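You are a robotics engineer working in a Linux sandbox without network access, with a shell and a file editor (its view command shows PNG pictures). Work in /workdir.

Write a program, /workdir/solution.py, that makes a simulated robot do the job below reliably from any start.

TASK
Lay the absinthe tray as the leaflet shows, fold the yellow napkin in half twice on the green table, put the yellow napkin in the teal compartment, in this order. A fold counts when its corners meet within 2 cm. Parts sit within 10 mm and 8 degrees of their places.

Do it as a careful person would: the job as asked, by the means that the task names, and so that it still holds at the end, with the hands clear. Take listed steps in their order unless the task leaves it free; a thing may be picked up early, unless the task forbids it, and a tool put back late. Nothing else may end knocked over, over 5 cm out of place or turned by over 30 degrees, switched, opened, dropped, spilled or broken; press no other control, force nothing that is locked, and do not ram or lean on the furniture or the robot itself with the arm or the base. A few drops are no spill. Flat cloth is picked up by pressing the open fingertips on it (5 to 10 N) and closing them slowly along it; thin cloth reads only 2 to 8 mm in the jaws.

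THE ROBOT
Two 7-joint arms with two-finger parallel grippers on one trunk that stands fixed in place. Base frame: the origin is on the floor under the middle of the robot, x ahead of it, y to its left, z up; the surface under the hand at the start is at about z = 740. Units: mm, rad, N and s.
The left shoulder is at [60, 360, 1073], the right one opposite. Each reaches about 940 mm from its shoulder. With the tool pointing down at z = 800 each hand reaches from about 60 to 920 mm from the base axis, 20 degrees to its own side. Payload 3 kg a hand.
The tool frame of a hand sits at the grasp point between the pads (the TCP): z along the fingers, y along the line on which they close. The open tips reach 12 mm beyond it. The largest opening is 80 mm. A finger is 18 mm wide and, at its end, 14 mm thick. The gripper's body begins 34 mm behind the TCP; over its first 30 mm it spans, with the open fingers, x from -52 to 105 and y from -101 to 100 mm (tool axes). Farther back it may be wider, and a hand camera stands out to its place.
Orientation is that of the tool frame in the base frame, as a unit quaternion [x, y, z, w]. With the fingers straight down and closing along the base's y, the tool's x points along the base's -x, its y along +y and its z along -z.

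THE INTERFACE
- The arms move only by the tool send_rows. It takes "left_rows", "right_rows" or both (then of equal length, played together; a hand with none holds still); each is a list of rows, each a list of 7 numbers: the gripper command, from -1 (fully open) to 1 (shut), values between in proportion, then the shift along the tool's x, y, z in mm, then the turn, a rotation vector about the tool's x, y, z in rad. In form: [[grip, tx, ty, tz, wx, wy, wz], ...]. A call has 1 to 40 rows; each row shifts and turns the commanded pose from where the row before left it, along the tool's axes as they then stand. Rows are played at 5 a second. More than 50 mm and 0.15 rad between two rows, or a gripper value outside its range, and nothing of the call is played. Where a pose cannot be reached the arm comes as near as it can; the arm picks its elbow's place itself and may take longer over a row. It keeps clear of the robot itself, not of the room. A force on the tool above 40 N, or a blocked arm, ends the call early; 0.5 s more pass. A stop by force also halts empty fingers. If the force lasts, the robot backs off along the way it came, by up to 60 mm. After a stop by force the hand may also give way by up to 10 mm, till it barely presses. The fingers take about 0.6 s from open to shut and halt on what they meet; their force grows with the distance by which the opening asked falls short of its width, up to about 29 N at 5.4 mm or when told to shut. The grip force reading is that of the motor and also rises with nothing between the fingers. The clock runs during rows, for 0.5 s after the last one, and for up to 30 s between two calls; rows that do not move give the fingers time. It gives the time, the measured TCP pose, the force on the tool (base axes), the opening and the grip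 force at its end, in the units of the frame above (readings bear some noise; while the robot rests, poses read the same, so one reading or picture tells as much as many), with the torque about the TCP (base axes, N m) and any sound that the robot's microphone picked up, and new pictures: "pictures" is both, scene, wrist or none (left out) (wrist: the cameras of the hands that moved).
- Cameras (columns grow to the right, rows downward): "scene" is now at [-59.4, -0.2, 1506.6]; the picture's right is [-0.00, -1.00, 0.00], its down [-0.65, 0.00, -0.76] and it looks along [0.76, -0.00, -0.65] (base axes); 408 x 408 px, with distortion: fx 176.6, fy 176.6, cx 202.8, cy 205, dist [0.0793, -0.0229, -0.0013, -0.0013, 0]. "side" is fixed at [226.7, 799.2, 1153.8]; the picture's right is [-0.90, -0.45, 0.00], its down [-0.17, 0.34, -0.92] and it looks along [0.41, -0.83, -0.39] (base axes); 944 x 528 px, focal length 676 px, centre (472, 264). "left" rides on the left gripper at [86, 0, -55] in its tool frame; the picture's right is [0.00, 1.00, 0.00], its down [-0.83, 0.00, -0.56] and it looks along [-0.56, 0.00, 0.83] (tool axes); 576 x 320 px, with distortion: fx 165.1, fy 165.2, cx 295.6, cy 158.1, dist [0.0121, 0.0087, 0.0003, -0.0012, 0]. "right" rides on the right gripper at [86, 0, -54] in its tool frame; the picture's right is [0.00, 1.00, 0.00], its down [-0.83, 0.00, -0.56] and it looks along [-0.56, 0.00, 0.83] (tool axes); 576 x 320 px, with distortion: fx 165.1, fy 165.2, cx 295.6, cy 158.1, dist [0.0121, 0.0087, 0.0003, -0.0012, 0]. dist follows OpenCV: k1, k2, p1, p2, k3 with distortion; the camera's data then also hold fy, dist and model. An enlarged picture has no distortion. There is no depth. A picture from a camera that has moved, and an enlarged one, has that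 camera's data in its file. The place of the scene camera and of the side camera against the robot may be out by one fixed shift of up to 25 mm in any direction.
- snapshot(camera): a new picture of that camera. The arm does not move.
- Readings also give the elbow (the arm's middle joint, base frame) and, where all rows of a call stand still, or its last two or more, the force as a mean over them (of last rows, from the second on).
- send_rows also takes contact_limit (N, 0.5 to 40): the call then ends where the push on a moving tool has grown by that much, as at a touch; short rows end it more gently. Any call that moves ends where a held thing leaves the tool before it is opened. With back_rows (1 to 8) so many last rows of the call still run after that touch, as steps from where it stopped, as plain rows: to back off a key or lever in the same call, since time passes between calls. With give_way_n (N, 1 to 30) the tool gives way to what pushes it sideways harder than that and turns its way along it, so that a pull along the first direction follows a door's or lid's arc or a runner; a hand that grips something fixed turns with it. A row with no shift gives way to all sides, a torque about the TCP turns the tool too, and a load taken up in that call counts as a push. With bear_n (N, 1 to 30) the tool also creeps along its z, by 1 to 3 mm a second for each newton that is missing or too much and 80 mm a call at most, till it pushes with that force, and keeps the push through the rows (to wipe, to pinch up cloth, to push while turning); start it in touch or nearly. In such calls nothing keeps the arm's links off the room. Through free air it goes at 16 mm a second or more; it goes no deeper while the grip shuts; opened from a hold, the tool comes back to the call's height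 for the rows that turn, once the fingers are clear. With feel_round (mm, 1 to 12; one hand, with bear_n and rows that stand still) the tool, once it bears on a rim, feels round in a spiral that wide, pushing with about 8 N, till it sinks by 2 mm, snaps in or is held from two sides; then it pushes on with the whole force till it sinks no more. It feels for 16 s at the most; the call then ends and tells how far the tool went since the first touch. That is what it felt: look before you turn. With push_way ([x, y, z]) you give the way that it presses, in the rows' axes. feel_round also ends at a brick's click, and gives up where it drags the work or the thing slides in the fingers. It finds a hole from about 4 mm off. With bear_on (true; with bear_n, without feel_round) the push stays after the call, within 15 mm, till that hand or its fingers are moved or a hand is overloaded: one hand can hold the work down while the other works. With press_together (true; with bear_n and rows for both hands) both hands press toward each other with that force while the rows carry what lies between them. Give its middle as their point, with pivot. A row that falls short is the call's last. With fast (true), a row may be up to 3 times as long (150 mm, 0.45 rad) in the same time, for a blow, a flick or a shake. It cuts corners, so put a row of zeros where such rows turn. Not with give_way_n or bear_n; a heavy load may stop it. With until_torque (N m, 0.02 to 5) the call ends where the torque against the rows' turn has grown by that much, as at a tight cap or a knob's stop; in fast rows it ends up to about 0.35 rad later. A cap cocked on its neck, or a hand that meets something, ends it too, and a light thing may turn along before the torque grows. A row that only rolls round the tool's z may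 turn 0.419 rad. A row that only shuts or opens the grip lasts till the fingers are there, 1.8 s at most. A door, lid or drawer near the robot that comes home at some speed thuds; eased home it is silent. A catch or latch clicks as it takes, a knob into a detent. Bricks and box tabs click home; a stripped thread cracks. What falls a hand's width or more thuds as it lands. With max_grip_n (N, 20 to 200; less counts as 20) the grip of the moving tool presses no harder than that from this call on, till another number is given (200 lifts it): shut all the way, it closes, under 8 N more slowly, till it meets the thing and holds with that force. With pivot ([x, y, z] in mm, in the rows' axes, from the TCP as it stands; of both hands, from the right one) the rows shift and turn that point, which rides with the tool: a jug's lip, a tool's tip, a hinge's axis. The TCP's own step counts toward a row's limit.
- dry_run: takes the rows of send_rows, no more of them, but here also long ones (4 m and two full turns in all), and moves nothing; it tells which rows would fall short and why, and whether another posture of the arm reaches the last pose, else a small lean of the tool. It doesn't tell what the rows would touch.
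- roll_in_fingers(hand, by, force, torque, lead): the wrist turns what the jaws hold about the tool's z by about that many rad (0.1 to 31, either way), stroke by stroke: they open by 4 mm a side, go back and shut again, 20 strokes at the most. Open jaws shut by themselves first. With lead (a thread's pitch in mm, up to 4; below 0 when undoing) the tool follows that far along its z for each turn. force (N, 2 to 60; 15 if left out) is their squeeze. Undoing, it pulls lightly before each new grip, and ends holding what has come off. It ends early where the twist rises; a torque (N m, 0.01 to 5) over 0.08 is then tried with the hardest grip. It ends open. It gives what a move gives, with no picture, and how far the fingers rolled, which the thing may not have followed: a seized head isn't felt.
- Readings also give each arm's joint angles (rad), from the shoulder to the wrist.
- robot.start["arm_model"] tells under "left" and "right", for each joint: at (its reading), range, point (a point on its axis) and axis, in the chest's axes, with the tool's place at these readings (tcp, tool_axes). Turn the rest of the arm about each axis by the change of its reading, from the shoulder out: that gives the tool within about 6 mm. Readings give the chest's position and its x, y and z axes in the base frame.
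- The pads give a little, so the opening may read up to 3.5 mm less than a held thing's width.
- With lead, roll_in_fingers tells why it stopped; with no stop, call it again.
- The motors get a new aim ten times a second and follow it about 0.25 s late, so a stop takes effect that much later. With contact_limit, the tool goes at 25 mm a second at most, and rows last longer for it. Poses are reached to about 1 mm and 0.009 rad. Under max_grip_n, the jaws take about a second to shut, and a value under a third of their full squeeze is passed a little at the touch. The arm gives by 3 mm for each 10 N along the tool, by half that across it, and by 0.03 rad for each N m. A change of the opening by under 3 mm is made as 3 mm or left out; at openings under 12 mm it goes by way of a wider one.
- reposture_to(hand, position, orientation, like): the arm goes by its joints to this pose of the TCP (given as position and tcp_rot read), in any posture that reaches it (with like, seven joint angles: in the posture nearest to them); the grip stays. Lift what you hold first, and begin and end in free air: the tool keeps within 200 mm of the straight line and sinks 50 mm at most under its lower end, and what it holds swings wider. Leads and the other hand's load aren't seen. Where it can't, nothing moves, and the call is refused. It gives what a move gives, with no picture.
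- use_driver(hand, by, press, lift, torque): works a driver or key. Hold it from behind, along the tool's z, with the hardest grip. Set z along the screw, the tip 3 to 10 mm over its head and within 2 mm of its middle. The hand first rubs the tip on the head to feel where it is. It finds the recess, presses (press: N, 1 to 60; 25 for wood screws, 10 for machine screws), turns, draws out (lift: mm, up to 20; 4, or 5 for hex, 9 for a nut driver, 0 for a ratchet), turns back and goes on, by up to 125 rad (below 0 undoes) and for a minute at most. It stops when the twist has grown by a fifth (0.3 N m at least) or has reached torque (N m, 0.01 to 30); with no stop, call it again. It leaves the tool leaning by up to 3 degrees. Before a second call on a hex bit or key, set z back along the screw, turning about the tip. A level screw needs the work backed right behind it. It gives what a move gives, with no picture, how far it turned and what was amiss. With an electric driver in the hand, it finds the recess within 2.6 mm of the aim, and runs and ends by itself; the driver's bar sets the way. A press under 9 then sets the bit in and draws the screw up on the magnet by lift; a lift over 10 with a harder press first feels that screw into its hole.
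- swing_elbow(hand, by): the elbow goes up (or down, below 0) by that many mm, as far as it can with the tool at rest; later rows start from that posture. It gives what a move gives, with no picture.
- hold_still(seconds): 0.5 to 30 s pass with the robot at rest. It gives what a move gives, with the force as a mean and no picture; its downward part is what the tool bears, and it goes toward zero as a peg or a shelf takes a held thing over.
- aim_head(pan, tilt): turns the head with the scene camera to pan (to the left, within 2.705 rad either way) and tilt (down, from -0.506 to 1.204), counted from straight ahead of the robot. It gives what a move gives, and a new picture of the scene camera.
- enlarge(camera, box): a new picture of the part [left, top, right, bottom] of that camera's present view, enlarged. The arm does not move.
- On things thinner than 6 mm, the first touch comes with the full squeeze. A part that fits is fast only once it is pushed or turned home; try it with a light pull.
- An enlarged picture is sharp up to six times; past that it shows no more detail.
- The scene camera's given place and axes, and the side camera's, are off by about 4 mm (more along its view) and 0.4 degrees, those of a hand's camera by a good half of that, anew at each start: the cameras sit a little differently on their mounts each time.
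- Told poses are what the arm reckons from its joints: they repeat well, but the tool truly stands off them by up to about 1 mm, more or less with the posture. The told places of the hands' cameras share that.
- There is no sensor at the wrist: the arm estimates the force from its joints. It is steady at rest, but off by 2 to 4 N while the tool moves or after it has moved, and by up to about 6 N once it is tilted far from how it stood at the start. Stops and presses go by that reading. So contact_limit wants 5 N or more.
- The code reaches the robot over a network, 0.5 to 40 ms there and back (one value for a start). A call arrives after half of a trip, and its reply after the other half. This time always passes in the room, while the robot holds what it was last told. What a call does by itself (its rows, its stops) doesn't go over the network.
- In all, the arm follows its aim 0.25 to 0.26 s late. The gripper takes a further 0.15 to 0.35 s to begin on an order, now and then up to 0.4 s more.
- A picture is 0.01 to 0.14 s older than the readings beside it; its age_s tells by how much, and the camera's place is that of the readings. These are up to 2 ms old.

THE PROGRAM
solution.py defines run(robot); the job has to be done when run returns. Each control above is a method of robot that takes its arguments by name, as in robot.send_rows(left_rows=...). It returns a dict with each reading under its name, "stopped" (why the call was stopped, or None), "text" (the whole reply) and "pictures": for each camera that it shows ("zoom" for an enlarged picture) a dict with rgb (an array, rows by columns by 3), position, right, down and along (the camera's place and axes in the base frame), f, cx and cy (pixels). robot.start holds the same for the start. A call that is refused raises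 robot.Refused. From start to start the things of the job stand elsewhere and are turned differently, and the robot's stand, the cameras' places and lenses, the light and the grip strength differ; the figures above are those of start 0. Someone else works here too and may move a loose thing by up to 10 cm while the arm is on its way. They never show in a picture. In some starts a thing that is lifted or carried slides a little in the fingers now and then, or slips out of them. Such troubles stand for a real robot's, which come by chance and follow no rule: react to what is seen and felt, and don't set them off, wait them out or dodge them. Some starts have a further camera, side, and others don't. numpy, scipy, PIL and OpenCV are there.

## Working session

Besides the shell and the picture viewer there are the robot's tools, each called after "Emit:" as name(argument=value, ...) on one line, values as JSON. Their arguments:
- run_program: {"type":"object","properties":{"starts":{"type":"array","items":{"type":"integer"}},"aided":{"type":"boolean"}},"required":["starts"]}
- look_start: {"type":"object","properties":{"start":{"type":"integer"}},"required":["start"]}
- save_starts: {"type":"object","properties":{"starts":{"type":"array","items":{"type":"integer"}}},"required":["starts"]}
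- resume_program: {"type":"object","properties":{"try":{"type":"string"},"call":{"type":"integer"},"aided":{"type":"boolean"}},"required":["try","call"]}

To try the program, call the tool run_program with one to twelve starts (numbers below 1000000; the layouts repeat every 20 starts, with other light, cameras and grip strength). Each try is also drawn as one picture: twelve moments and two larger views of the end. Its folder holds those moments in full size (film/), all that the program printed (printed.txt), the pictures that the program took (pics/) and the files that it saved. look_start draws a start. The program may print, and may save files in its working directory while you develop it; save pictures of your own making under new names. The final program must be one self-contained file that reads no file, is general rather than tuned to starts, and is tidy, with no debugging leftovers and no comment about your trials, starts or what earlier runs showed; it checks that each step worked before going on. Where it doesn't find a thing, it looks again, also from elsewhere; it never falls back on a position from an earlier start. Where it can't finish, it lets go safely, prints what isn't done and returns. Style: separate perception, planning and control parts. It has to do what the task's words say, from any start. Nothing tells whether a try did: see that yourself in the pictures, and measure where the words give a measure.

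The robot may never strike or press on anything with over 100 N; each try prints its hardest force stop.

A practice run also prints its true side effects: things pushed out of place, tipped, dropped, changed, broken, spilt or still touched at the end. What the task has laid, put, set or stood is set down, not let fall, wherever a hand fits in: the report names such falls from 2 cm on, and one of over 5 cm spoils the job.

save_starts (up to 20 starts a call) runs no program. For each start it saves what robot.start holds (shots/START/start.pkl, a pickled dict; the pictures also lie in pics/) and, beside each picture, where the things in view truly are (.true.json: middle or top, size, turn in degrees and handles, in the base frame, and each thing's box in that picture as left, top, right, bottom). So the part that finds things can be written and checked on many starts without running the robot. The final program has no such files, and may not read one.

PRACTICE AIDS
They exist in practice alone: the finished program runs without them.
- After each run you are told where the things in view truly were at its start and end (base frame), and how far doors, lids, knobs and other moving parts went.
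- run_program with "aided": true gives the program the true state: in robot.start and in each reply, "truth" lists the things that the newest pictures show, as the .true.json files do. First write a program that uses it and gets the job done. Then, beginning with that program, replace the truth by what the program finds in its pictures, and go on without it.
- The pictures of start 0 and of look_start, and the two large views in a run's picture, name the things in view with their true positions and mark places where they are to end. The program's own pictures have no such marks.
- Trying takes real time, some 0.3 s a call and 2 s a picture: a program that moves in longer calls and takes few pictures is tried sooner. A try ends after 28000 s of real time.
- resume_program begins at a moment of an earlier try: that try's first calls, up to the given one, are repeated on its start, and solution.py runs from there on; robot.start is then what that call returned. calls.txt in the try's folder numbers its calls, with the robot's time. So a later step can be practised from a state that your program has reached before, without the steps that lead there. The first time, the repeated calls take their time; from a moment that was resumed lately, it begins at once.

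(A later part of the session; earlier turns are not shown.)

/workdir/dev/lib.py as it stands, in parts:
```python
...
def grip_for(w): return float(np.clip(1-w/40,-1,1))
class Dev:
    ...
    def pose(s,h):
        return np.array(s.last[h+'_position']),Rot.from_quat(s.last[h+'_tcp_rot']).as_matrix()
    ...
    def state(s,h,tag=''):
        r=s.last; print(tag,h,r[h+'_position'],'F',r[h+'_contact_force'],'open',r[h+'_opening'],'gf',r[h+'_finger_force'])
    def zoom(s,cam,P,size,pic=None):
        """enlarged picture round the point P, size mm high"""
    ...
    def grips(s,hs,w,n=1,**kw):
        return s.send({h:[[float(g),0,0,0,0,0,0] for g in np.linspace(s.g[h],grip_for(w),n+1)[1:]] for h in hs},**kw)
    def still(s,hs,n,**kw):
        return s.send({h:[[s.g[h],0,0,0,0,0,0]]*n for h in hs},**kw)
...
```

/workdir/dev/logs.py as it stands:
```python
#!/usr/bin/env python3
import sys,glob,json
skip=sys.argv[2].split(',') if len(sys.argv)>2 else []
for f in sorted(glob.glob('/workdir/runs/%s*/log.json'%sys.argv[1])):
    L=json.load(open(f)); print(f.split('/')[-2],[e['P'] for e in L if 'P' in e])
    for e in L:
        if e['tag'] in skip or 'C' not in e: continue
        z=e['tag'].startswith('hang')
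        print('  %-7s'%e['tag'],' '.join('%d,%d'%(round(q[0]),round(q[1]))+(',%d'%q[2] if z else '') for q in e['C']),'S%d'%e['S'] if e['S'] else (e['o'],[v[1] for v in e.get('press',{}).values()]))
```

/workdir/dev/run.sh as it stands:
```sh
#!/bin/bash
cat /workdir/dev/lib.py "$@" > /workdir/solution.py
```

Emit:
run_program(starts=[19,39,59,79,99,119,139,159,179,199,219,239], aided=true)

```text
start 19: the program ran to its end; ended at 86 s after 44 calls; force stops 0; side effects: none; picture: runs/025_start19/film.png
truly, at the start (base frame, mm): walnut serving tray middle [637.0, -381.0, 751.0], turned -22.0 degrees; corked water carafe middle [810.0, 212.0, 794.0], turned 175.0 degrees; green-rimmed saucer middle [526.0, 243.0, 749.0], turned -25.0 degrees; absinthe glass middle [634.0, 485.0, 803.0], turned 75.0 degrees; slotted spoon middle [543.0, 376.0, 760.0], turned 177.0 degrees; sugar cube middle [776.0, 412.0, 748.0], turned 60.0 degrees; yellow napkin middle [616.0, 4.0, 740.0], its own corners [[453.0, 154.0, 741.0], [466.0, -148.0, 741.0], [770.0, -141.0, 741.0], [756.0, 162.0, 741.0]], 100% lying open; green table top [770.0, 0.0, 740.0], turned -90.0 degrees; teal compartment top [612.0, -442.0, 746.0], turned -22.0 degrees; spoon rest middle [562.0, 375.0, 749.0], turned -93.0 degrees; leaflet middle [983.0, -56.0, 873.0], turned -81.0 degrees
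truly, at the end (base frame, mm): walnut serving tray middle [637.0, -381.0, 751.0], turned -22.0 degrees; corked water carafe middle [810.0, 212.0, 794.0], turned 175.0 degrees; green-rimmed saucer middle [526.0, 243.0, 749.0], turned -25.0 degrees; absinthe glass middle [634.0, 485.0, 803.0], turned 75.0 degrees; slotted spoon middle [543.0, 376.0, 760.0], turned 177.0 degrees; sugar cube middle [776.0, 412.0, 748.0], turned 60.0 degrees; yellow napkin middle [622.0, 38.0, 753.0], its own corners [[544.0, 59.0, 751.0], [549.0, 0.0, 742.0], [513.0, 29.0, 742.0], [538.0, 63.0, 741.0]], 25% lying open; green table top [770.0, 0.0, 740.0], turned -90.0 degrees; teal compartment top [612.0, -442.0, 746.0], turned -22.0 degrees; spoon rest middle [562.0, 375.0, 749.0], turned -93.0 degrees

start 39: the program ran to its end; ended at 91 s after 45 calls; force stops 0; side effects: none; picture: runs/025_start39/film.png
truly, at the start (base frame, mm): walnut serving tray middle [637.0, -380.0, 751.0], turned -22.0 degrees; corked water carafe middle [810.0, 212.0, 794.0], turned 175.0 degrees; green-rimmed saucer middle [526.0, 243.0, 749.0], turned -25.0 degrees; absinthe glass middle [634.0, 485.0, 803.0], turned 75.0 degrees; slotted spoon middle [543.0, 376.0, 760.0], turned 177.0 degrees; sugar cube middle [776.0, 413.0, 748.0], turned 60.0 degrees; yellow napkin middle [616.0, 4.0, 740.0], its own corners [[453.0, 154.0, 741.0], [466.0, -148.0, 741.0], [770.0, -140.0, 741.0], [756.0, 162.0, 741.0]], 100% lying open; green table top [770.0, 0.0, 740.0], turned -90.0 degrees; teal compartment top [612.0, -442.0, 746.0], turned -22.0 degrees; spoon rest middle [562.0, 375.0, 749.0], turned -93.0 degrees; leaflet middle [983.0, -55.0, 873.0], turned -81.0 degrees
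truly, at the end (base frame, mm): walnut serving tray middle [637.0, -380.0, 751.0], turned -22.0 degrees; corked water carafe middle [810.0, 212.0, 794.0], turned 175.0 degrees; green-rimmed saucer middle [526.0, 243.0, 749.0], turned -25.0 degrees; absinthe glass middle [634.0, 485.0, 803.0], turned 75.0 degrees; slotted spoon middle [543.0, 376.0, 760.0], turned 177.0 degrees; sugar cube middle [776.0, 413.0, 748.0], turned 60.0 degrees; yellow napkin middle [633.0, -11.0, 750.0], its own corners [[550.0, -3.0, 741.0], [532.0, -16.0, 741.0], [581.0, -112.0, 741.0], [654.0, -44.0, 741.0]], 32% lying open; green table top [770.0, 0.0, 740.0], turned -90.0 degrees; teal compartment top [612.0, -442.0, 746.0], turned -22.0 degrees; spoon rest middle [562.0, 375.0, 749.0], turned -93.0 degrees
STOP stopped in row 13 (right hand): the held thing left the tool; the commanded pose is now th

start 59: the program ran to its end; ended at 90 s after 44 calls; force stops 0; side effects: none; picture: runs/025_start59/film.png
truly, at the start (base frame, mm): walnut serving tray middle [637.0, -381.0, 751.0], turned -22.0 degrees; corked water carafe middle [810.0, 212.0, 794.0], turned 175.0 degrees; green-rimmed saucer middle [526.0, 243.0, 749.0], turned -25.0 degrees; absinthe glass middle [634.0, 485.0, 803.0], turned 75.0 degrees; slotted spoon middle [543.0, 376.0, 760.0], turned 177.0 degrees; sugar cube middle [776.0, 412.0, 748.0], turned 60.0 degrees; yellow napkin middle [616.0, 4.0, 740.0], its own corners [[453.0, 154.0, 741.0], [466.0, -148.0, 741.0], [770.0, -141.0, 741.0], [756.0, 162.0, 741.0]], 100% lying open; green table top [770.0, 0.0, 740.0], turned -90.0 degrees; teal compartment top [612.0, -442.0, 746.0], turned -22.0 degrees; spoon rest middle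 [562.0, 375.0, 749.0], turned -93.0 degrees
truly, at the end (base frame, mm): walnut serving tray middle [637.0, -381.0, 751.0], turned -22.0 degrees; corked water carafe middle [810.0, 212.0, 794.0], turned 175.0 degrees; green-rimmed saucer middle [526.0, 243.0, 749.0], turned -25.0 degrees; absinthe glass middle [634.0, 485.0, 803.0], turned 75.0 degrees; slotted spoon middle [543.0, 376.0, 760.0], turned 177.0 degrees; sugar cube middle [776.0, 412.0, 748.0], turned 60.0 degrees; yellow napkin middle [626.0, -4.0, 746.0], its own corners [[506.0, 43.0, 741.0], [511.0, 32.0, 741.0], [597.0, -127.0, 741.0], [644.0, -50.0, 741.0]], 35% lying open; green table top [770.0, 0.0, 740.0], turned -90.0 degrees; teal compartment top [612.0, -442.0, 746.0], turned -22.0 degrees; spoon rest middle [562.0, 375.0, 749.0], turned -93.0 degrees

start 79: the program ran to its end; ended at 92 s after 45 calls; force stops 1, the hardest at 40 N; side effects: none; picture: runs/025_start79/film.png
truly, at the start (base frame, mm): walnut serving tray middle [637.0, -381.0, 751.0], turned -22.0 degrees; corked water carafe middle [810.0, 212.0, 794.0], turned 175.0 degrees; green-rimmed saucer middle [526.0, 243.0, 749.0], turned -25.0 degrees; absinthe glass middle [634.0, 485.0, 803.0], turned 75.0 degrees; slotted spoon middle [543.0, 376.0, 760.0], turned 177.0 degrees; sugar cube middle [776.0, 412.0, 748.0], turned 60.0 degrees; yellow napkin middle [616.0, 4.0, 740.0], its own corners [[453.0, 154.0, 741.0], [466.0, -148.0, 741.0], [770.0, -141.0, 741.0], [756.0, 162.0, 741.0]], 100% lying open; green table top [770.0, 0.0, 740.0], turned -90.0 degrees; teal compartment top [612.0, -442.0, 746.0], turned -22.0 degrees; spoon rest middle [562.0, 375.0, 749.0], turned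 -93.0 degrees
truly, at the end (base frame, mm): walnut serving tray middle [637.0, -381.0, 751.0], turned -22.0 degrees; corked water carafe middle [810.0, 212.0, 794.0], turned 175.0 degrees; green-rimmed saucer middle [526.0, 243.0, 749.0], turned -25.0 degrees; absinthe glass middle [634.0, 485.0, 803.0], turned 75.0 degrees; slotted spoon middle [543.0, 376.0, 760.0], turned 177.0 degrees; sugar cube middle [776.0, 412.0, 748.0], turned 60.0 degrees; yellow napkin middle [618.0, 35.0, 747.0], its own corners [[529.0, 30.0, 741.0], [515.0, 22.0, 742.0], [512.0, 22.0, 741.0], [534.0, 21.0, 741.0]], 26% lying open; green table top [770.0, 0.0, 740.0], turned -90.0 degrees; teal compartment top [612.0, -442.0, 746.0], turned -22.0 degrees; spoon rest middle [562.0, 375.0, 749.0], turned -93.0 degrees
STOP stopped in row 2 (left hand): the force on the tool passed its limit at 40 N (the readings

start 99: the program ran to its end; ended at 84 s after 44 calls; force stops 0; side effects: none; picture: runs/025_start99/film.png
truly, at the start (base frame, mm): walnut serving tray middle [637.0, -380.0, 751.0], turned -22.0 degrees; corked water carafe middle [810.0, 212.0, 794.0], turned 175.0 degrees; green-rimmed saucer middle [526.0, 243.0, 749.0], turned -25.0 degrees; absinthe glass middle [634.0, 485.0, 803.0], turned 75.0 degrees; slotted spoon middle [543.0, 376.0, 760.0], turned 177.0 degrees; sugar cube middle [776.0, 413.0, 748.0], turned 60.0 degrees; yellow napkin middle [616.0, 4.0, 740.0], its own corners [[453.0, 154.0, 741.0], [466.0, -148.0, 741.0], [770.0, -140.0, 741.0], [756.0, 162.0, 741.0]], 100% lying open; green table top [770.0, 0.0, 740.0], turned -90.0 degrees; teal compartment top [612.0, -442.0, 746.0], turned -22.0 degrees; spoon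 rest middle [562.0, 375.0, 749.0], turned -93.0 degrees
truly, at the end (base frame, mm): walnut serving tray middle [637.0, -380.0, 751.0], turned -22.0 degrees; corked water carafe middle [810.0, 212.0, 794.0], turned 175.0 degrees; green-rimmed saucer middle [526.0, 243.0, 749.0], turned -25.0 degrees; absinthe glass middle [634.0, 485.0, 803.0], turned 75.0 degrees; slotted spoon middle [543.0, 376.0, 760.0], turned 177.0 degrees; sugar cube middle [776.0, 413.0, 748.0], turned 60.0 degrees; yellow napkin middle [609.0, 32.0, 747.0], its own corners [[507.0, 43.0, 741.0], [513.0, 23.0, 748.0], [512.0, 22.0, 743.0], [509.0, 34.0, 741.0]], 28% lying open; green table top [770.0, 0.0, 740.0], turned -90.0 degrees; teal compartment top [612.0, -442.0, 746.0], turned -22.0 degrees; spoon rest middle [562.0, 375.0, 749.0], turned -93.0 degrees

start 119: the program ran to its end; ended at 88 s after 44 calls; force stops 0; side effects: none; picture: runs/025_start119/film.png
truly, at the start (base frame, mm): walnut serving tray middle [637.0, -381.0, 751.0], turned -22.0 degrees; corked water carafe middle [810.0, 212.0, 794.0], turned 175.0 degrees; green-rimmed saucer middle [526.0, 243.0, 749.0], turned -25.0 degrees; absinthe glass middle [634.0, 485.0, 803.0], turned 75.0 degrees; slotted spoon middle [543.0, 376.0, 760.0], turned 177.0 degrees; sugar cube middle [776.0, 412.0, 748.0], turned 60.0 degrees; yellow napkin middle [616.0, 4.0, 740.0], its own corners [[453.0, 154.0, 741.0], [466.0, -148.0, 741.0], [770.0, -141.0, 741.0], [756.0, 162.0, 741.0]], 100% lying open; green table top [770.0, 0.0, 740.0], turned -90.0 degrees; teal compartment top [612.0, -442.0, 746.0], turned -22.0 degrees; spoon rest middle [562.0, 375.0, 749.0], turned -93.0 degrees
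truly, at the end (base frame, mm): walnut serving tray middle [637.0, -381.0, 751.0], turned -22.0 degrees; corked water carafe middle [810.0, 212.0, 794.0], turned 175.0 degrees; green-rimmed saucer middle [526.0, 243.0, 749.0], turned -25.0 degrees; absinthe glass middle [634.0, 485.0, 803.0], turned 75.0 degrees; slotted spoon middle [543.0, 376.0, 760.0], turned 177.0 degrees; sugar cube middle [776.0, 412.0, 748.0], turned 60.0 degrees; yellow napkin middle [608.0, 30.0, 744.0], its own corners [[505.0, 47.0, 741.0], [511.0, 25.0, 744.0], [509.0, 24.0, 743.0], [507.0, 32.0, 741.0]], 30% lying open; green table top [770.0, 0.0, 740.0], turned -90.0 degrees; teal compartment top [612.0, -442.0, 746.0], turned -22.0 degrees; spoon rest middle [562.0, 375.0, 749.0], turned -93.0 degrees
SHORT right [-3.  3.  1.] []

start 139: the program ran to its end; ended at 88 s after 44 calls; force stops 0; side effects: none; picture: runs/025_start139/film.png
truly, at the start (base frame, mm): walnut serving tray middle [637.0, -380.0, 751.0], turned -22.0 degrees; corked water carafe middle [810.0, 212.0, 794.0], turned 175.0 degrees; green-rimmed saucer middle [526.0, 243.0, 749.0], turned -25.0 degrees; absinthe glass middle [634.0, 485.0, 803.0], turned 75.0 degrees; slotted spoon middle [543.0, 376.0, 760.0], turned 177.0 degrees; sugar cube middle [776.0, 413.0, 748.0], turned 60.0 degrees; yellow napkin middle [616.0, 4.0, 740.0], its own corners [[453.0, 154.0, 741.0], [466.0, -148.0, 741.0], [770.0, -140.0, 741.0], [756.0, 162.0, 741.0]], 100% lying open; green table top [770.0, 0.0, 740.0], turned -90.0 degrees; teal compartment top [612.0, -442.0, 746.0], turned -22.0 degrees; spoon rest middle [562.0, 375.0, 749.0], turned -93.0 degrees
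truly, at the end (base frame, mm): walnut serving tray middle [637.0, -380.0, 751.0], turned -22.0 degrees; corked water carafe middle [810.0, 212.0, 794.0], turned 175.0 degrees; green-rimmed saucer middle [526.0, 243.0, 749.0], turned -25.0 degrees; absinthe glass middle [634.0, 485.0, 803.0], turned 75.0 degrees; slotted spoon middle [543.0, 376.0, 760.0], turned 177.0 degrees; sugar cube middle [776.0, 413.0, 748.0], turned 60.0 degrees; yellow napkin middle [609.0, 30.0, 746.0], its own corners [[507.0, 47.0, 741.0], [511.0, 25.0, 743.0], [512.0, 23.0, 743.0], [509.0, 29.0, 741.0]], 29% lying open; green table top [770.0, 0.0, 740.0], turned -90.0 degrees; teal compartment top [612.0, -442.0, 746.0], turned -22.0 degrees; spoon rest middle [562.0, 375.0, 749.0], turned -93.0 degrees

start 159: the program ran to its end; ended at 94 s after 44 calls; force stops 0; side effects: none; picture: runs/025_start159/film.png
truly, at the start (base frame, mm): walnut serving tray middle [637.0, -381.0, 751.0], turned -22.0 degrees; corked water carafe middle [810.0, 212.0, 794.0], turned 175.0 degrees; green-rimmed saucer middle [526.0, 243.0, 749.0], turned -25.0 degrees; absinthe glass middle [634.0, 485.0, 803.0], turned 75.0 degrees; slotted spoon middle [543.0, 376.0, 760.0], turned 177.0 degrees; sugar cube middle [776.0, 412.0, 748.0], turned 60.0 degrees; yellow napkin middle [616.0, 4.0, 740.0], its own corners [[453.0, 154.0, 741.0], [466.0, -148.0, 741.0], [770.0, -141.0, 741.0], [756.0, 162.0, 741.0]], 100% lying open; green table top [770.0, 0.0, 740.0], turned -90.0 degrees; teal compartment top [612.0, -442.0, 746.0], turned -22.0 degrees; spoon rest middle [562.0, 375.0, 749.0], turned -93.0 degrees
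truly, at the end (base frame, mm): walnut serving tray middle [637.0, -381.0, 751.0], turned -22.0 degrees; corked water carafe middle [810.0, 212.0, 794.0], turned 175.0 degrees; green-rimmed saucer middle [526.0, 243.0, 749.0], turned -25.0 degrees; absinthe glass middle [634.0, 485.0, 803.0], turned 75.0 degrees; slotted spoon middle [543.0, 376.0, 760.0], turned 177.0 degrees; sugar cube middle [776.0, 412.0, 748.0], turned 60.0 degrees; yellow napkin middle [610.0, 33.0, 746.0], its own corners [[508.0, 47.0, 741.0], [516.0, 20.0, 744.0], [512.0, 21.0, 743.0], [511.0, 33.0, 741.0]], 28% lying open; green table top [770.0, 0.0, 740.0], turned -90.0 degrees; teal compartment top [612.0, -442.0, 746.0], turned -22.0 degrees; spoon rest middle [562.0, 375.0, 749.0], turned -93.0 degrees

start 179: the program ran to its end; ended at 90 s after 46 calls; force stops 0; side effects: none; picture: runs/025_start179/film.png
truly, at the start (base frame, mm): walnut serving tray middle [637.0, -381.0, 751.0], turned -22.0 degrees; corked water carafe middle [810.0, 212.0, 794.0], turned 175.0 degrees; green-rimmed saucer middle [526.0, 243.0, 749.0], turned -25.0 degrees; absinthe glass middle [634.0, 485.0, 803.0], turned 75.0 degrees; slotted spoon middle [543.0, 376.0, 760.0], turned 177.0 degrees; sugar cube middle [776.0, 412.0, 748.0], turned 60.0 degrees; yellow napkin middle [616.0, 4.0, 740.0], its own corners [[453.0, 154.0, 741.0], [466.0, -148.0, 741.0], [770.0, -141.0, 741.0], [756.0, 162.0, 741.0]], 100% lying open; green table top [770.0, 0.0, 740.0], turned -90.0 degrees; teal compartment top [612.0, -442.0, 746.0], turned -22.0 degrees; spoon rest middle [562.0, 375.0, 749.0], turned -93.0 degrees
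truly, at the end (base frame, mm): walnut serving tray middle [637.0, -381.0, 751.0], turned -22.0 degrees; corked water carafe middle [810.0, 212.0, 794.0], turned 175.0 degrees; green-rimmed saucer middle [526.0, 243.0, 749.0], turned -25.0 degrees; absinthe glass middle [634.0, 485.0, 803.0], turned 75.0 degrees; slotted spoon middle [543.0, 376.0, 760.0], turned 177.0 degrees; sugar cube middle [776.0, 412.0, 748.0], turned 60.0 degrees; yellow napkin middle [632.0, -6.0, 748.0], its own corners [[505.0, 42.0, 741.0], [511.0, 38.0, 742.0], [616.0, -138.0, 741.0], [626.0, -68.0, 741.0]], 37% lying open; green table top [770.0, 0.0, 740.0], turned -90.0 degrees; teal compartment top [612.0, -442.0, 746.0], turned -22.0 degrees; spoon rest middle [562.0, 375.0, 749.0], turned -93.0 degrees
STOP stopped in row 11 (left hand): the held thing left the tool; the commanded pose is now the

start 199: the program ran to its end; ended at 98 s after 45 calls; force stops 0; side effects: none; picture: runs/025_start199/film.png
truly, at the start (base frame, mm): walnut serving tray middle [637.0, -381.0, 751.0], turned -22.0 degrees; corked water carafe middle [810.0, 212.0, 794.0], turned 175.0 degrees; green-rimmed saucer middle [526.0, 243.0, 749.0], turned -25.0 degrees; absinthe glass middle [634.0, 485.0, 803.0], turned 75.0 degrees; slotted spoon middle [543.0, 376.0, 760.0], turned 177.0 degrees; sugar cube middle [776.0, 412.0, 748.0], turned 60.0 degrees; yellow napkin middle [616.0, 4.0, 740.0], its own corners [[453.0, 154.0, 741.0], [466.0, -148.0, 741.0], [770.0, -141.0, 741.0], [756.0, 162.0, 741.0]], 100% lying open; green table top [770.0, 0.0, 740.0], turned -90.0 degrees; teal compartment top [612.0, -442.0, 746.0], turned -22.0 degrees; spoon rest middle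 [562.0, 375.0, 749.0], turned -93.0 degrees
truly, at the end (base frame, mm): walnut serving tray middle [637.0, -381.0, 751.0], turned -22.0 degrees; corked water carafe middle [810.0, 212.0, 794.0], turned 175.0 degrees; green-rimmed saucer middle [526.0, 243.0, 749.0], turned -25.0 degrees; absinthe glass middle [634.0, 485.0, 803.0], turned 75.0 degrees; slotted spoon middle [543.0, 376.0, 760.0], turned 177.0 degrees; sugar cube middle [776.0, 412.0, 748.0], turned 60.0 degrees; yellow napkin middle [620.0, 42.0, 752.0], its own corners [[567.0, 77.0, 745.0], [534.0, 47.0, 753.0], [510.0, 29.0, 741.0], [532.0, 58.0, 741.0]], 26% lying open; green table top [770.0, 0.0, 740.0], turned -90.0 degrees; teal compartment top [612.0, -442.0, 746.0], turned -22.0 degrees; spoon rest middle [562.0, 375.0, 749.0], turned -93.0 degrees
STOP stopped in row 13 (right hand): the held thing left the tool; the commanded pose is now th

start 219: the program ran to its end; ended at 98 s after 44 calls; force stops 0; side effects: none; picture: runs/025_start219/film.png
truly, at the start (base frame, mm): walnut serving tray middle [637.0, -381.0, 751.0], turned -22.0 degrees; corked water carafe middle [810.0, 212.0, 794.0], turned 175.0 degrees; green-rimmed saucer middle [526.0, 243.0, 749.0], turned -25.0 degrees; absinthe glass middle [634.0, 485.0, 803.0], turned 75.0 degrees; slotted spoon middle [543.0, 376.0, 760.0], turned 177.0 degrees; sugar cube middle [776.0, 412.0, 748.0], turned 60.0 degrees; yellow napkin middle [616.0, 4.0, 740.0], its own corners [[453.0, 154.0, 741.0], [466.0, -148.0, 741.0], [770.0, -141.0, 741.0], [756.0, 162.0, 741.0]], 100% lying open; green table top [770.0, 0.0, 740.0], turned -90.0 degrees; teal compartment top [612.0, -442.0, 746.0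], turned -22.0 degrees; spoon rest middle [562.0, 375.0, 749.0], turned -93.0 degrees; leaflet middle [983.0, -56.0, 873.0], turned -81.0 degrees
truly, at the end (base frame, mm): walnut serving tray middle [637.0, -381.0, 751.0], turned -22.0 degrees; corked water carafe middle [810.0, 212.0, 794.0], turned 175.0 degrees; green-rimmed saucer middle [526.0, 243.0, 749.0], turned -25.0 degrees; absinthe glass middle [634.0, 485.0, 803.0], turned 75.0 degrees; slotted spoon middle [543.0, 376.0, 760.0], turned 177.0 degrees; sugar cube middle [776.0, 412.0, 748.0], turned 60.0 degrees; yellow napkin middle [609.0, 35.0, 746.0], its own corners [[511.0, 48.0, 741.0], [505.0, 35.0, 743.0], [509.0, 29.0, 741.0], [515.0, 31.0, 741.0]], 27% lying open; green table top [770.0, 0.0, 740.0], turned -90.0 degrees; teal compartment top [612.0, -442.0, 746.0], turned -22.0 degrees; spoon rest middle [562.0, 375.0, 749.0], turned -93.0 degrees

start 239: the program ran to its end; ended at 97 s after 44 calls; force stops 0; side effects: none; picture: runs/025_start239/film.png
truly, at the start (base frame, mm): walnut serving tray middle [637.0, -381.0, 751.0], turned -22.0 degrees; corked water carafe middle [810.0, 212.0, 794.0], turned 175.0 degrees; green-rimmed saucer middle [526.0, 243.0, 749.0], turned -25.0 degrees; absinthe glass middle [634.0, 485.0, 803.0], turned 75.0 degrees; slotted spoon middle [543.0, 376.0, 760.0], turned 177.0 degrees; sugar cube middle [776.0, 412.0, 748.0], turned 60.0 degrees; yellow napkin middle [616.0, 4.0, 740.0], its own corners [[453.0, 154.0, 741.0], [466.0, -148.0, 741.0], [770.0, -141.0, 741.0], [756.0, 162.0, 741.0]], 100% lying open; green table top [770.0, 0.0, 740.0], turned -90.0 degrees; teal compartment top [612.0, -442.0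, 746.0], turned -22.0 degrees; spoon rest middle [562.0, 375.0, 749.0], turned -93.0 degrees
truly, at the end (base frame, mm): walnut serving tray middle [637.0, -381.0, 751.0], turned -22.0 degrees; corked water carafe middle [810.0, 212.0, 794.0], turned 175.0 degrees; green-rimmed saucer middle [526.0, 243.0, 749.0], turned -25.0 degrees; absinthe glass middle [634.0, 485.0, 803.0], turned 75.0 degrees; slotted spoon middle [543.0, 376.0, 760.0], turned 177.0 degrees; sugar cube middle [776.0, 412.0, 748.0], turned 60.0 degrees; yellow napkin middle [607.0, 39.0, 747.0], its own corners [[506.0, 52.0, 741.0], [511.0, 26.0, 743.0], [508.0, 27.0, 742.0], [510.0, 37.0, 742.0]], 29% lying open; green table top [770.0, 0.0, 740.0], turned -90.0 degrees; teal compartment top [612.0, -442.0, 746.0], turned -22.0 degrees; spoon rest middle [562.0, 375.0, 749.0], turned -93.0 degrees
SHORT left [ 2. -3.  4.] []
```

```bash
cd /workdir; dev/logs.py 025 f1,free
```

```text
025_start119 [{'atO': 0, 'FO': 6, 'FC': 3.5}]
  shut    -21,-5 18,5 19,1 -21,-10 ([2.6, 1.9], [8.6, 3.7])
  hang    11,-8,0 -11,6,1 -10,9,-2 10,-6,0 S27
  lay+1   6,-10 -4,4 -6,5 3,1 S19
  lay-1   7,-10 -16,1 5,12 4,-3 S25
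  lay+1   9,-13 -2,7 -4,6 -2,-1 S23
025_start139 [{'atO': 0, 'FO': 3, 'FC': 5}]
  shut    -21,-6 21,3 19,-2 -22,-11 ([2.6, 2.0], [5.1, 4.9])
  hang    13,-5,-2 -15,4,5 -10,6,-3 12,-5,0 S29
  lay+1   6,-10 -2,2 -5,3 1,5 S17
  lay-1   6,-12 -12,3 3,14 4,-5 S26
  lay+1   9,-13 -3,5 -4,7 -1,1 S23
025_start159 [{'atO': -3, 'FO': 3, 'FC': 5}]
  shut    -20,-6 19,7 18,2 -24,-12 ([4.8, 1.9], [3.8, 4.6])
  hang    11,-8,0 -12,8,1 -10,6,-2 10,-6,0 S27
  lay+1   7,-9 -4,6 -6,5 3,-3 S19
  lay-1   16,-6 -17,2 -16,9 16,-4 S34
  lay+1   9,-15 -4,11 -7,7 2,-3 S29
025_start179 [{'atO': -3, 'FO': 6, 'FC': 2}]
  shut    -20,-3 18,3 -3,19 -12,-4 ([1.8, 1.8], [6.3, 2.7])
  hang    4,-83,22 -1,-71,24 -36,67,-23 33,87,-23 S179
  lay+1   18,-91 11,-76 -53,72 24,95 S185
  lay-1   -2,-103 -13,-90 -23,77 37,115 S221
  lay+1   13,-93 15,-85 -43,109 15,70 S209
025_start19 [{'atO': 0, 'FO': 3, 'FC': 3.5}]
  shut    -41,-2 34,17 22,18 -23,-8 ([2.0, 2.4], [2.8, 3.7])
  hang    28,-2,14 -18,25,0 -24,-8,-6 14,-15,-7 S55
  lay+1   60,-40 -21,32 -26,-4 -13,12 S109
  lay-1   14,-6 -20,40 -19,-13 25,-21 S76
  lay+1   19,-12 -14,37 -22,-8 18,-17 S63
025_start199 [{'atO': 0, 'FO': 6, 'FC': 2}]
  shut    -40,-5 31,5 20,3 -21,-10 ([1.9, 5.3], [4.6, 5.6])
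  hang    21,2,8 -22,14,7 -21,2,-9 23,-18,-5 S57
  lay+1   39,-16 -19,20 -30,7 10,-11 S73
  lay-1   3,-10 -16,18 -15,6 28,-14 S53
  lay+1   37,3 -2,3 -34,1 0,-7 S71
025_start219 [{'atO': 0, 'FO': 3, 'FC': 2}]
  shut    -20,-4 20,1 21,-3 -21,-6 ([3.0, 1.9], [2.1, 4.7])
  hang    12,-6,0 -13,2,3 -11,6,-2 12,-1,0 S26
  lay+1   8,-5 -2,-4 -6,2 0,7 S15
  lay-1   8,-12 -14,-1 2,17 4,-4 S29
  lay+1   9,-9 -4,-2 -6,4 0,7 S20
025_start239 [{'atO': 0, 'FO': 6, 'FC': 5}]
  shut    -22,-7 18,5 19,1 -22,-11 ([3.0, 1.9], [7.4, 5.2])
  hang    9,-8,0 -10,4,2 -8,8,-3 10,-4,0 S23
  lay+1   6,-9 -3,3 -6,4 3,2 S18
  lay-1   18,-6 -18,-1 -17,10 17,-2 S37
  lay+1   10,-14 -5,9 -7,5 2,0 S27
025_start39 [{'atO': -3, 'FO': 6, 'FC': 5}]
  shut    -7,10 2,28 -5,25 -5,6 ([0.0, 2.0], [6.1, 3.0])
  hang    18,-33,5 -16,-34,11 -33,27,-8 32,40,-8 S89
  lay+1   14,-37 -14,-37 -45,30 46,44 S100
  lay-1   7,-42 -25,-35 -24,16 42,61 S117
  lay+1   9,-50 -11,-53 -48,49 50,54 S122
025_start59 [{'atO': -3, 'FO': 6, 'FC': 3.5}]
  shut    -21,-5 17,9 -2,25 -15,-7 ([1.6, 1.8], [2.5, 2.9])
  hang    7,-69,21 -8,-59,24 -33,56,-22 34,72,-22 S150
  lay+1   10,-70 8,-63 -55,52 37,81 S154
  lay-1   -7,-79 -27,-69 -11,48 44,99 S186
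  lay+1   9,-90 6,-78 -51,94 36,74 S193
025_start79 [{'atO': -3, 'FO': 3, 'FC': 2}]
  shut    -22,-8 19,-3 22,-8 -15,-4 ([2.9, 4.1], [1.1, 2.1])
  hang    12,-2,-1 -14,0,3 -9,3,-2 12,-1,0 S26
  lay+1   11,2 -5,-3 -6,-4 0,6 S17
  lay-1   6,-14 -12,6 2,7 5,1 S27
  lay+1   8,-1 -5,-2 -8,-6 6,10 S21
025_start99 [{'atO': -3, 'FO': 3, 'FC': 3.5}]
  shut    -20,-4 18,6 19,1 -21,-9 ([2.6, 1.9], [1.8, 4.6])
  hang    14,-6,0 -15,8,1 -12,6,-2 13,-8,0 S32
  lay+1   7,-10 -4,5 -6,5 3,0 S19
  lay-1   26,-8 -30,10 -18,5 23,-7 S59
  lay+1   6,-11 -2,7 -5,7 1,-3 S21
```

```bash
cd /workdir; SL=3,4,5,6 dev/mont.py 025_start19/,025_start199,025_start179,025_start79,025_start99 4 400; SL=3,4,5,6 dev/mont.py 025_start19,025_start179,025_start79,025_start99 4 400
```

```text
(1600, 1120)
(1600, 1120)
```

View /tmp/m.png

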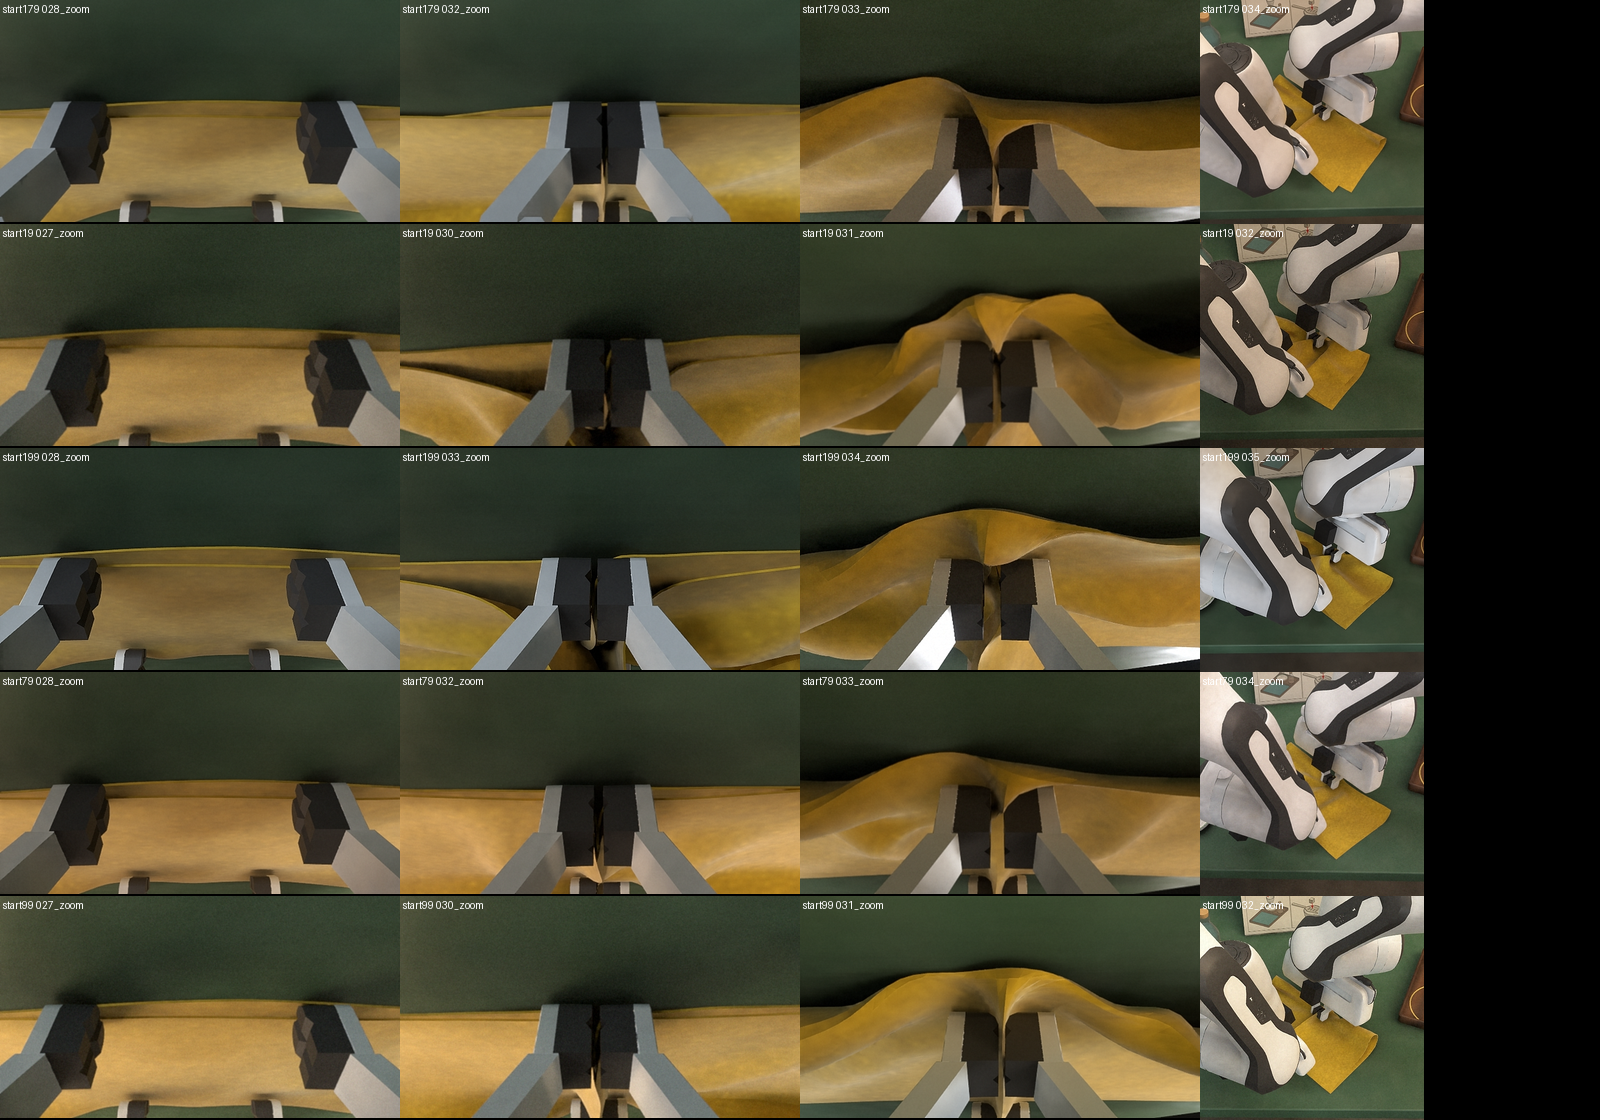

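```bash
cd /workdir; cat runs/025_start19/calls.txt | sed -n 24,34p | cut -c1-200; cat runs/025_start199/calls.txt | sed -n 26,34p | cut -c1-200; ls runs/025_start19/pics/000*png runs/025_start199/pics/000*png; cat > dev/e21.py <<'E'
def run(robot):
    d=Dev(robot); H=('left','right'); m=sum(d.pose(h)[0] for h in H)/2
    for h in H: d.g[h]=grip_for(60)
    d.pics['side']=robot.snapshot(camera='side')['pictures']['side']
    for w in(48,36,24,16,8,0):
        d.grips(H,w,3 if w>20 else 2); d.zoom('side',m,170); print(w,d.last['left_opening'],d.last['right_opening'],d.last['left_contact_force'],d.last['right_contact_force'],d.last['left_position'][2],d.last['right_position'][2])
        d.zoom('left',d.pose('left')[0],90); d.zoom('right',d.pose('right')[0],90)
E
dev/run.sh dev/e21.py
```

```text
24 51.5 s enlarge
25 51.5 s enlarge
26 52.3 s send_rows
27 53.4 s send_rows
28 56.9 s send_rows
29 57.8 s send_rows
30 58.9 s send_rows
31 58.9 s enlarge
32 63.4 s send_rows
33 63.4 s enlarge
34 67.1 s send_rows
26 62.6 s enlarge
27 63.4 s send_rows
28 65.0 s send_rows
29 68.5 s send_rows
30 69.5 s send_rows
31 70.6 s send_rows
32 70.6 s enlarge
33 75.3 s send_rows
34 75.3 s enlarge
runs/025_start19/pics/000_left.png
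runs/025_start19/pics/000_right.png
runs/025_start19/pics/000_scene.png
runs/025_start19/pics/000_side.png
runs/025_start199/pics/000_left.png
runs/025_start199/pics/000_right.png
runs/025_start199/pics/000_scene.png
runs/025_start199/pics/000_side.png
```

Emit:
resume_program(try="025_start19", call=31, aided=true)

```text
start 19: the program ran to its end; ended at 68 s after 27 calls; force stops 0; side effects: none; picture: runs/026_start19/film.png
truly, at the start (base frame, mm): walnut serving tray middle [637.0, -381.0, 751.0], turned -22.0 degrees; corked water carafe middle [810.0, 212.0, 794.0], turned 175.0 degrees; green-rimmed saucer middle [526.0, 243.0, 749.0], turned -25.0 degrees; absinthe glass middle [634.0, 485.0, 803.0], turned 75.0 degrees; slotted spoon middle [543.0, 376.0, 760.0], turned 177.0 degrees; sugar cube middle [776.0, 412.0, 748.0], turned 60.0 degrees; yellow napkin middle [616.0, 4.0, 740.0], its own corners [[453.0, 154.0, 741.0], [466.0, -148.0, 741.0], [770.0, -141.0, 741.0], [756.0, 162.0, 741.0]], 100% lying open; green table top [770.0, 0.0, 740.0], turned -90.0 degrees; teal compartment top [612.0, -442.0, 746.0], turned -22.0 degrees; spoon rest middle [562.0, 375.0, 749.0], turned -93.0 degrees; leaflet middle [983.0, -56.0, 873.0], turned -81.0 degrees
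truly, at the end (base frame, mm): walnut serving tray middle [637.0, -381.0, 751.0], turned -22.0 degrees; corked water carafe middle [810.0, 212.0, 794.0], turned 175.0 degrees; green-rimmed saucer middle [526.0, 243.0, 749.0], turned -25.0 degrees; absinthe glass middle [634.0, 485.0, 803.0], turned 75.0 degrees; slotted spoon middle [543.0, 376.0, 760.0], turned 177.0 degrees; sugar cube middle [776.0, 412.0, 748.0], turned 60.0 degrees; yellow napkin middle [512.0, -124.0, 765.0], its own corners [[508.0, -13.0, 745.0], [518.0, -110.0, 742.0], [485.0, -97.0, 741.0], [534.0, -43.0, 743.0]], 22% lying open; green table top [770.0, 0.0, 740.0], turned -90.0 degrees; teal compartment top [612.0, -442.0, 746.0], turned -22.0 degrees
48 48.3 47.9 [-0.4, -1.6, -4.9] [-0.1, -1.0, 0.3] 931.9 932.7
36 36.4 36.0 [-0.4, -1.6, -4.9] [-0.1, -0.9, 0.3] 931.9 932.7
24 24.5 24.1 [-0.4, -1.6, -4.9] [-0.1, -0.9, 0.3] 931.9 932.7
16 16.3 16.3 [-0.3, -1.6, -5.0] [-0.1, -0.9, 0.3] 931.9 932.7
8 8.8 7.1 [-0.4, -1.6, -4.9] [-0.1, -1.0, 0.2] 931.9 932.7
0 0.0 0.0 [-0.3, -1.6, -4.9] [-0.1, -0.9, 0.3] 931.9 932.7
```

```bash
cd /workdir; ls runs | tail -1; SL=0,3,6,9,12,15,1,4,7,10,13,16,2,5,8,11,14,17 dev/mont.py 026 6 320
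```

```text
026_start19
(1920, 537)
```

View /tmp/m.png

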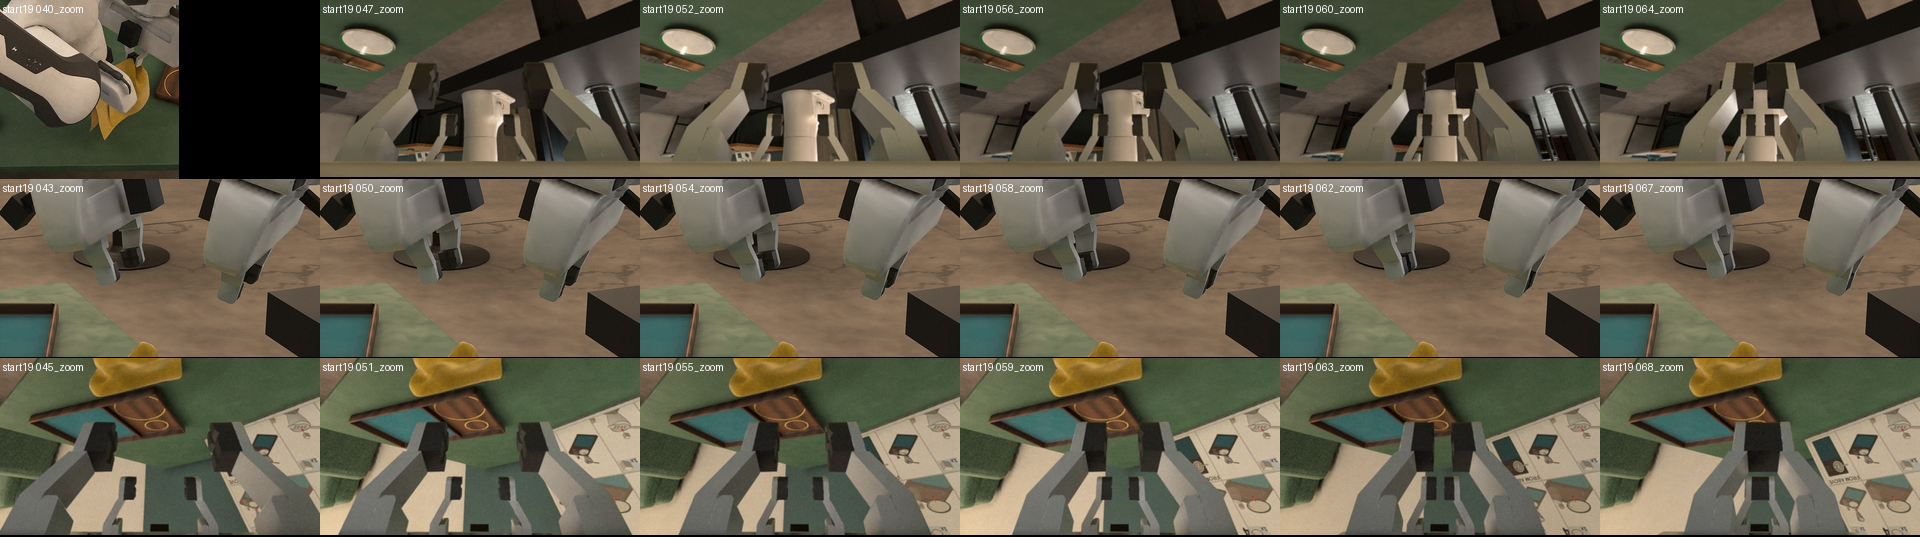

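```bash
cd /workdir; sed -n 16,30p runs/025_start19/calls.txt | tr '\n' ';'; head -3 runs/025_start19/calls.txt
```

```text
16 39.2 s send_rows;17 40.1 s send_rows;18 41.2 s send_rows;19 42.5 s send_rows;20 43.6 s send_rows;21 43.6 s enlarge;22 51.5 s send_rows;23 51.5 s enlarge;24 51.5 s enlarge;25 51.5 s enlarge;26 52.3 s send_rows;27 53.4 s send_rows;28 56.9 s send_rows;29 57.8 s send_rows;30 58.9 s send_rows;1 0.1 s enlarge
2 3.0 s send_rows
3 4.5 s send_rows
```

Emit:
resume_program(try="025_start19", call=21, aided=true)

```text
start 19: the program ran to its end; ended at 55 s after 27 calls; force stops 0; side effects: wj linen is still touched; picture: runs/027_start19/film.png
truly, at the start (base frame, mm): walnut serving tray middle [637.0, -381.0, 751.0], turned -22.0 degrees; corked water carafe middle [810.0, 212.0, 794.0], turned 175.0 degrees; green-rimmed saucer middle [526.0, 243.0, 749.0], turned -25.0 degrees; absinthe glass middle [634.0, 485.0, 803.0], turned 75.0 degrees; slotted spoon middle [543.0, 376.0, 760.0], turned 177.0 degrees; sugar cube middle [776.0, 412.0, 748.0], turned 60.0 degrees; yellow napkin middle [616.0, 4.0, 740.0], its own corners [[453.0, 154.0, 741.0], [466.0, -148.0, 741.0], [770.0, -141.0, 741.0], [756.0, 162.0, 741.0]], 100% lying open; green table top [770.0, 0.0, 740.0], turned -90.0 degrees; teal compartment top [612.0, -442.0, 746.0], turned -22.0 degrees; spoon rest middle [562.0, 375.0, 749.0], turned -93.0 degrees; leaflet middle [983.0, -56.0, 873.0], turned -81.0 degrees
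truly, at the end (base frame, mm): walnut serving tray middle [637.0, -381.0, 751.0], turned -22.0 degrees; corked water carafe middle [810.0, 212.0, 794.0], turned 175.0 degrees; green-rimmed saucer middle [526.0, 243.0, 749.0], turned -25.0 degrees; absinthe glass middle [634.0, 485.0, 803.0], turned 75.0 degrees; slotted spoon middle [543.0, 376.0, 760.0], turned 177.0 degrees; sugar cube middle [776.0, 412.0, 748.0], turned 60.0 degrees; yellow napkin middle [585.0, -4.0, 747.0], its own corners [[609.0, 133.0, 742.0], [466.0, -52.0, 742.0], [460.0, -64.0, 741.0], [615.0, 141.0, 741.0]], 39% lying open; green table top [770.0, 0.0, 740.0], turned -90.0 degrees; teal compartment top [612.0, -442.0, 746.0], turned -22.0 degrees; spoon rest middle [562.0, 375.0, 749.0], turned -93.0 degrees; leaflet middle [983.0, -56.0, 873.0], turned -81.0 degrees
48 46.2 46.9 [0.4, -1.4, 3.3] [-0.3, -0.2, 5.5] 755.5 756.0
36 34.7 35.4 [1.5, -1.6, 2.6] [-1.1, -1.2, 5.1] 755.5 756.0
24 24.1 23.1 [1.3, -1.3, 2.3] [-1.1, -1.4, 5.3] 755.3 756.0
16 15.3 14.6 [0.9, -1.6, 1.7] [0.0, -0.7, 5.7] 755.3 756.1
STOP stopped in row 2 (right hand): the held thing left the tool; the commanded pose is now the
8 7.8 7.1 [-0.8, -1.6, 0.3] [-1.1, -0.2, 1.9] 755.1 756.7
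0 1.7 2.0 [-0.8, -1.6, -0.5] [0.2, -0.1, 3.4] 755.3 757.3
```

```bash
cd /workdir; ls runs | tail -1; SL=-18,-15,-12,-9,-6,-3,-17,-14,-11,-8,-5,-2,-16,-13,-10,-7,-4,-1 dev/mont.py 027 6 320
```

```text
027_start19
(1920, 537)
```

View /tmp/m.png

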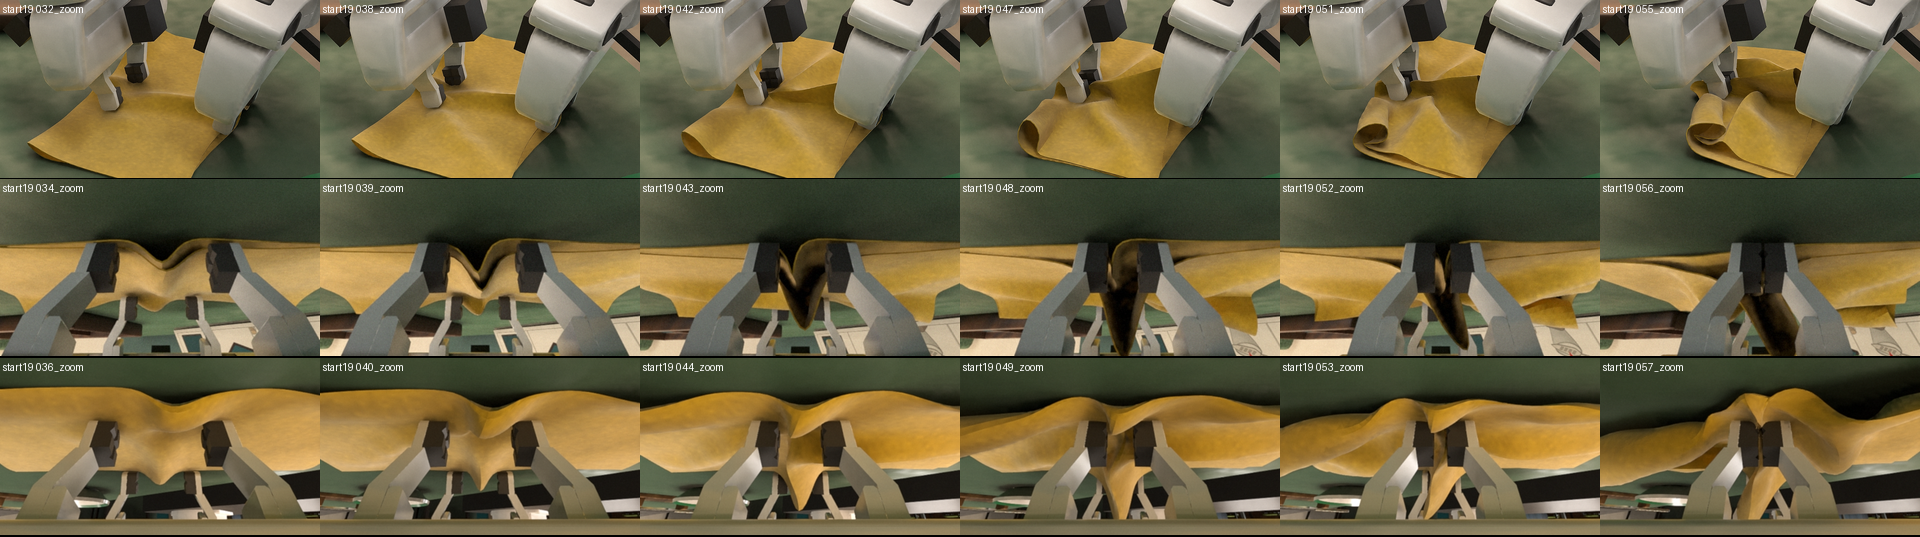

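```bash
cd /workdir; cat > dev/e21.py <<'E'
def run(robot):
    d=Dev(robot); H=('left','right'); m=sum(d.pose(h)[0] for h in H)/2
    for h in H: d.g[h]=grip_for(60)
    d.pics['side']=robot.snapshot(camera='side')['pictures']['side']
    def look(): d.zoom('side',m,170); d.zoom('left',d.pose('left')[0],90); d.zoom('right',d.pose('right')[0],90)
    d.grips(('left',),24,9); look()
    d.still(('left',),25); look()
    d.grips(('left',),0,6); d.still(('left',),3); look()
    d.grips(('right',),24,9); look()
    d.still(('right',),25); look()
    d.grips(('right',),0,6); d.still(('right',),3); look()
    d.state('left'); d.state('right')
E
dev/run.sh dev/e21.py
```

```text
(no output)
```

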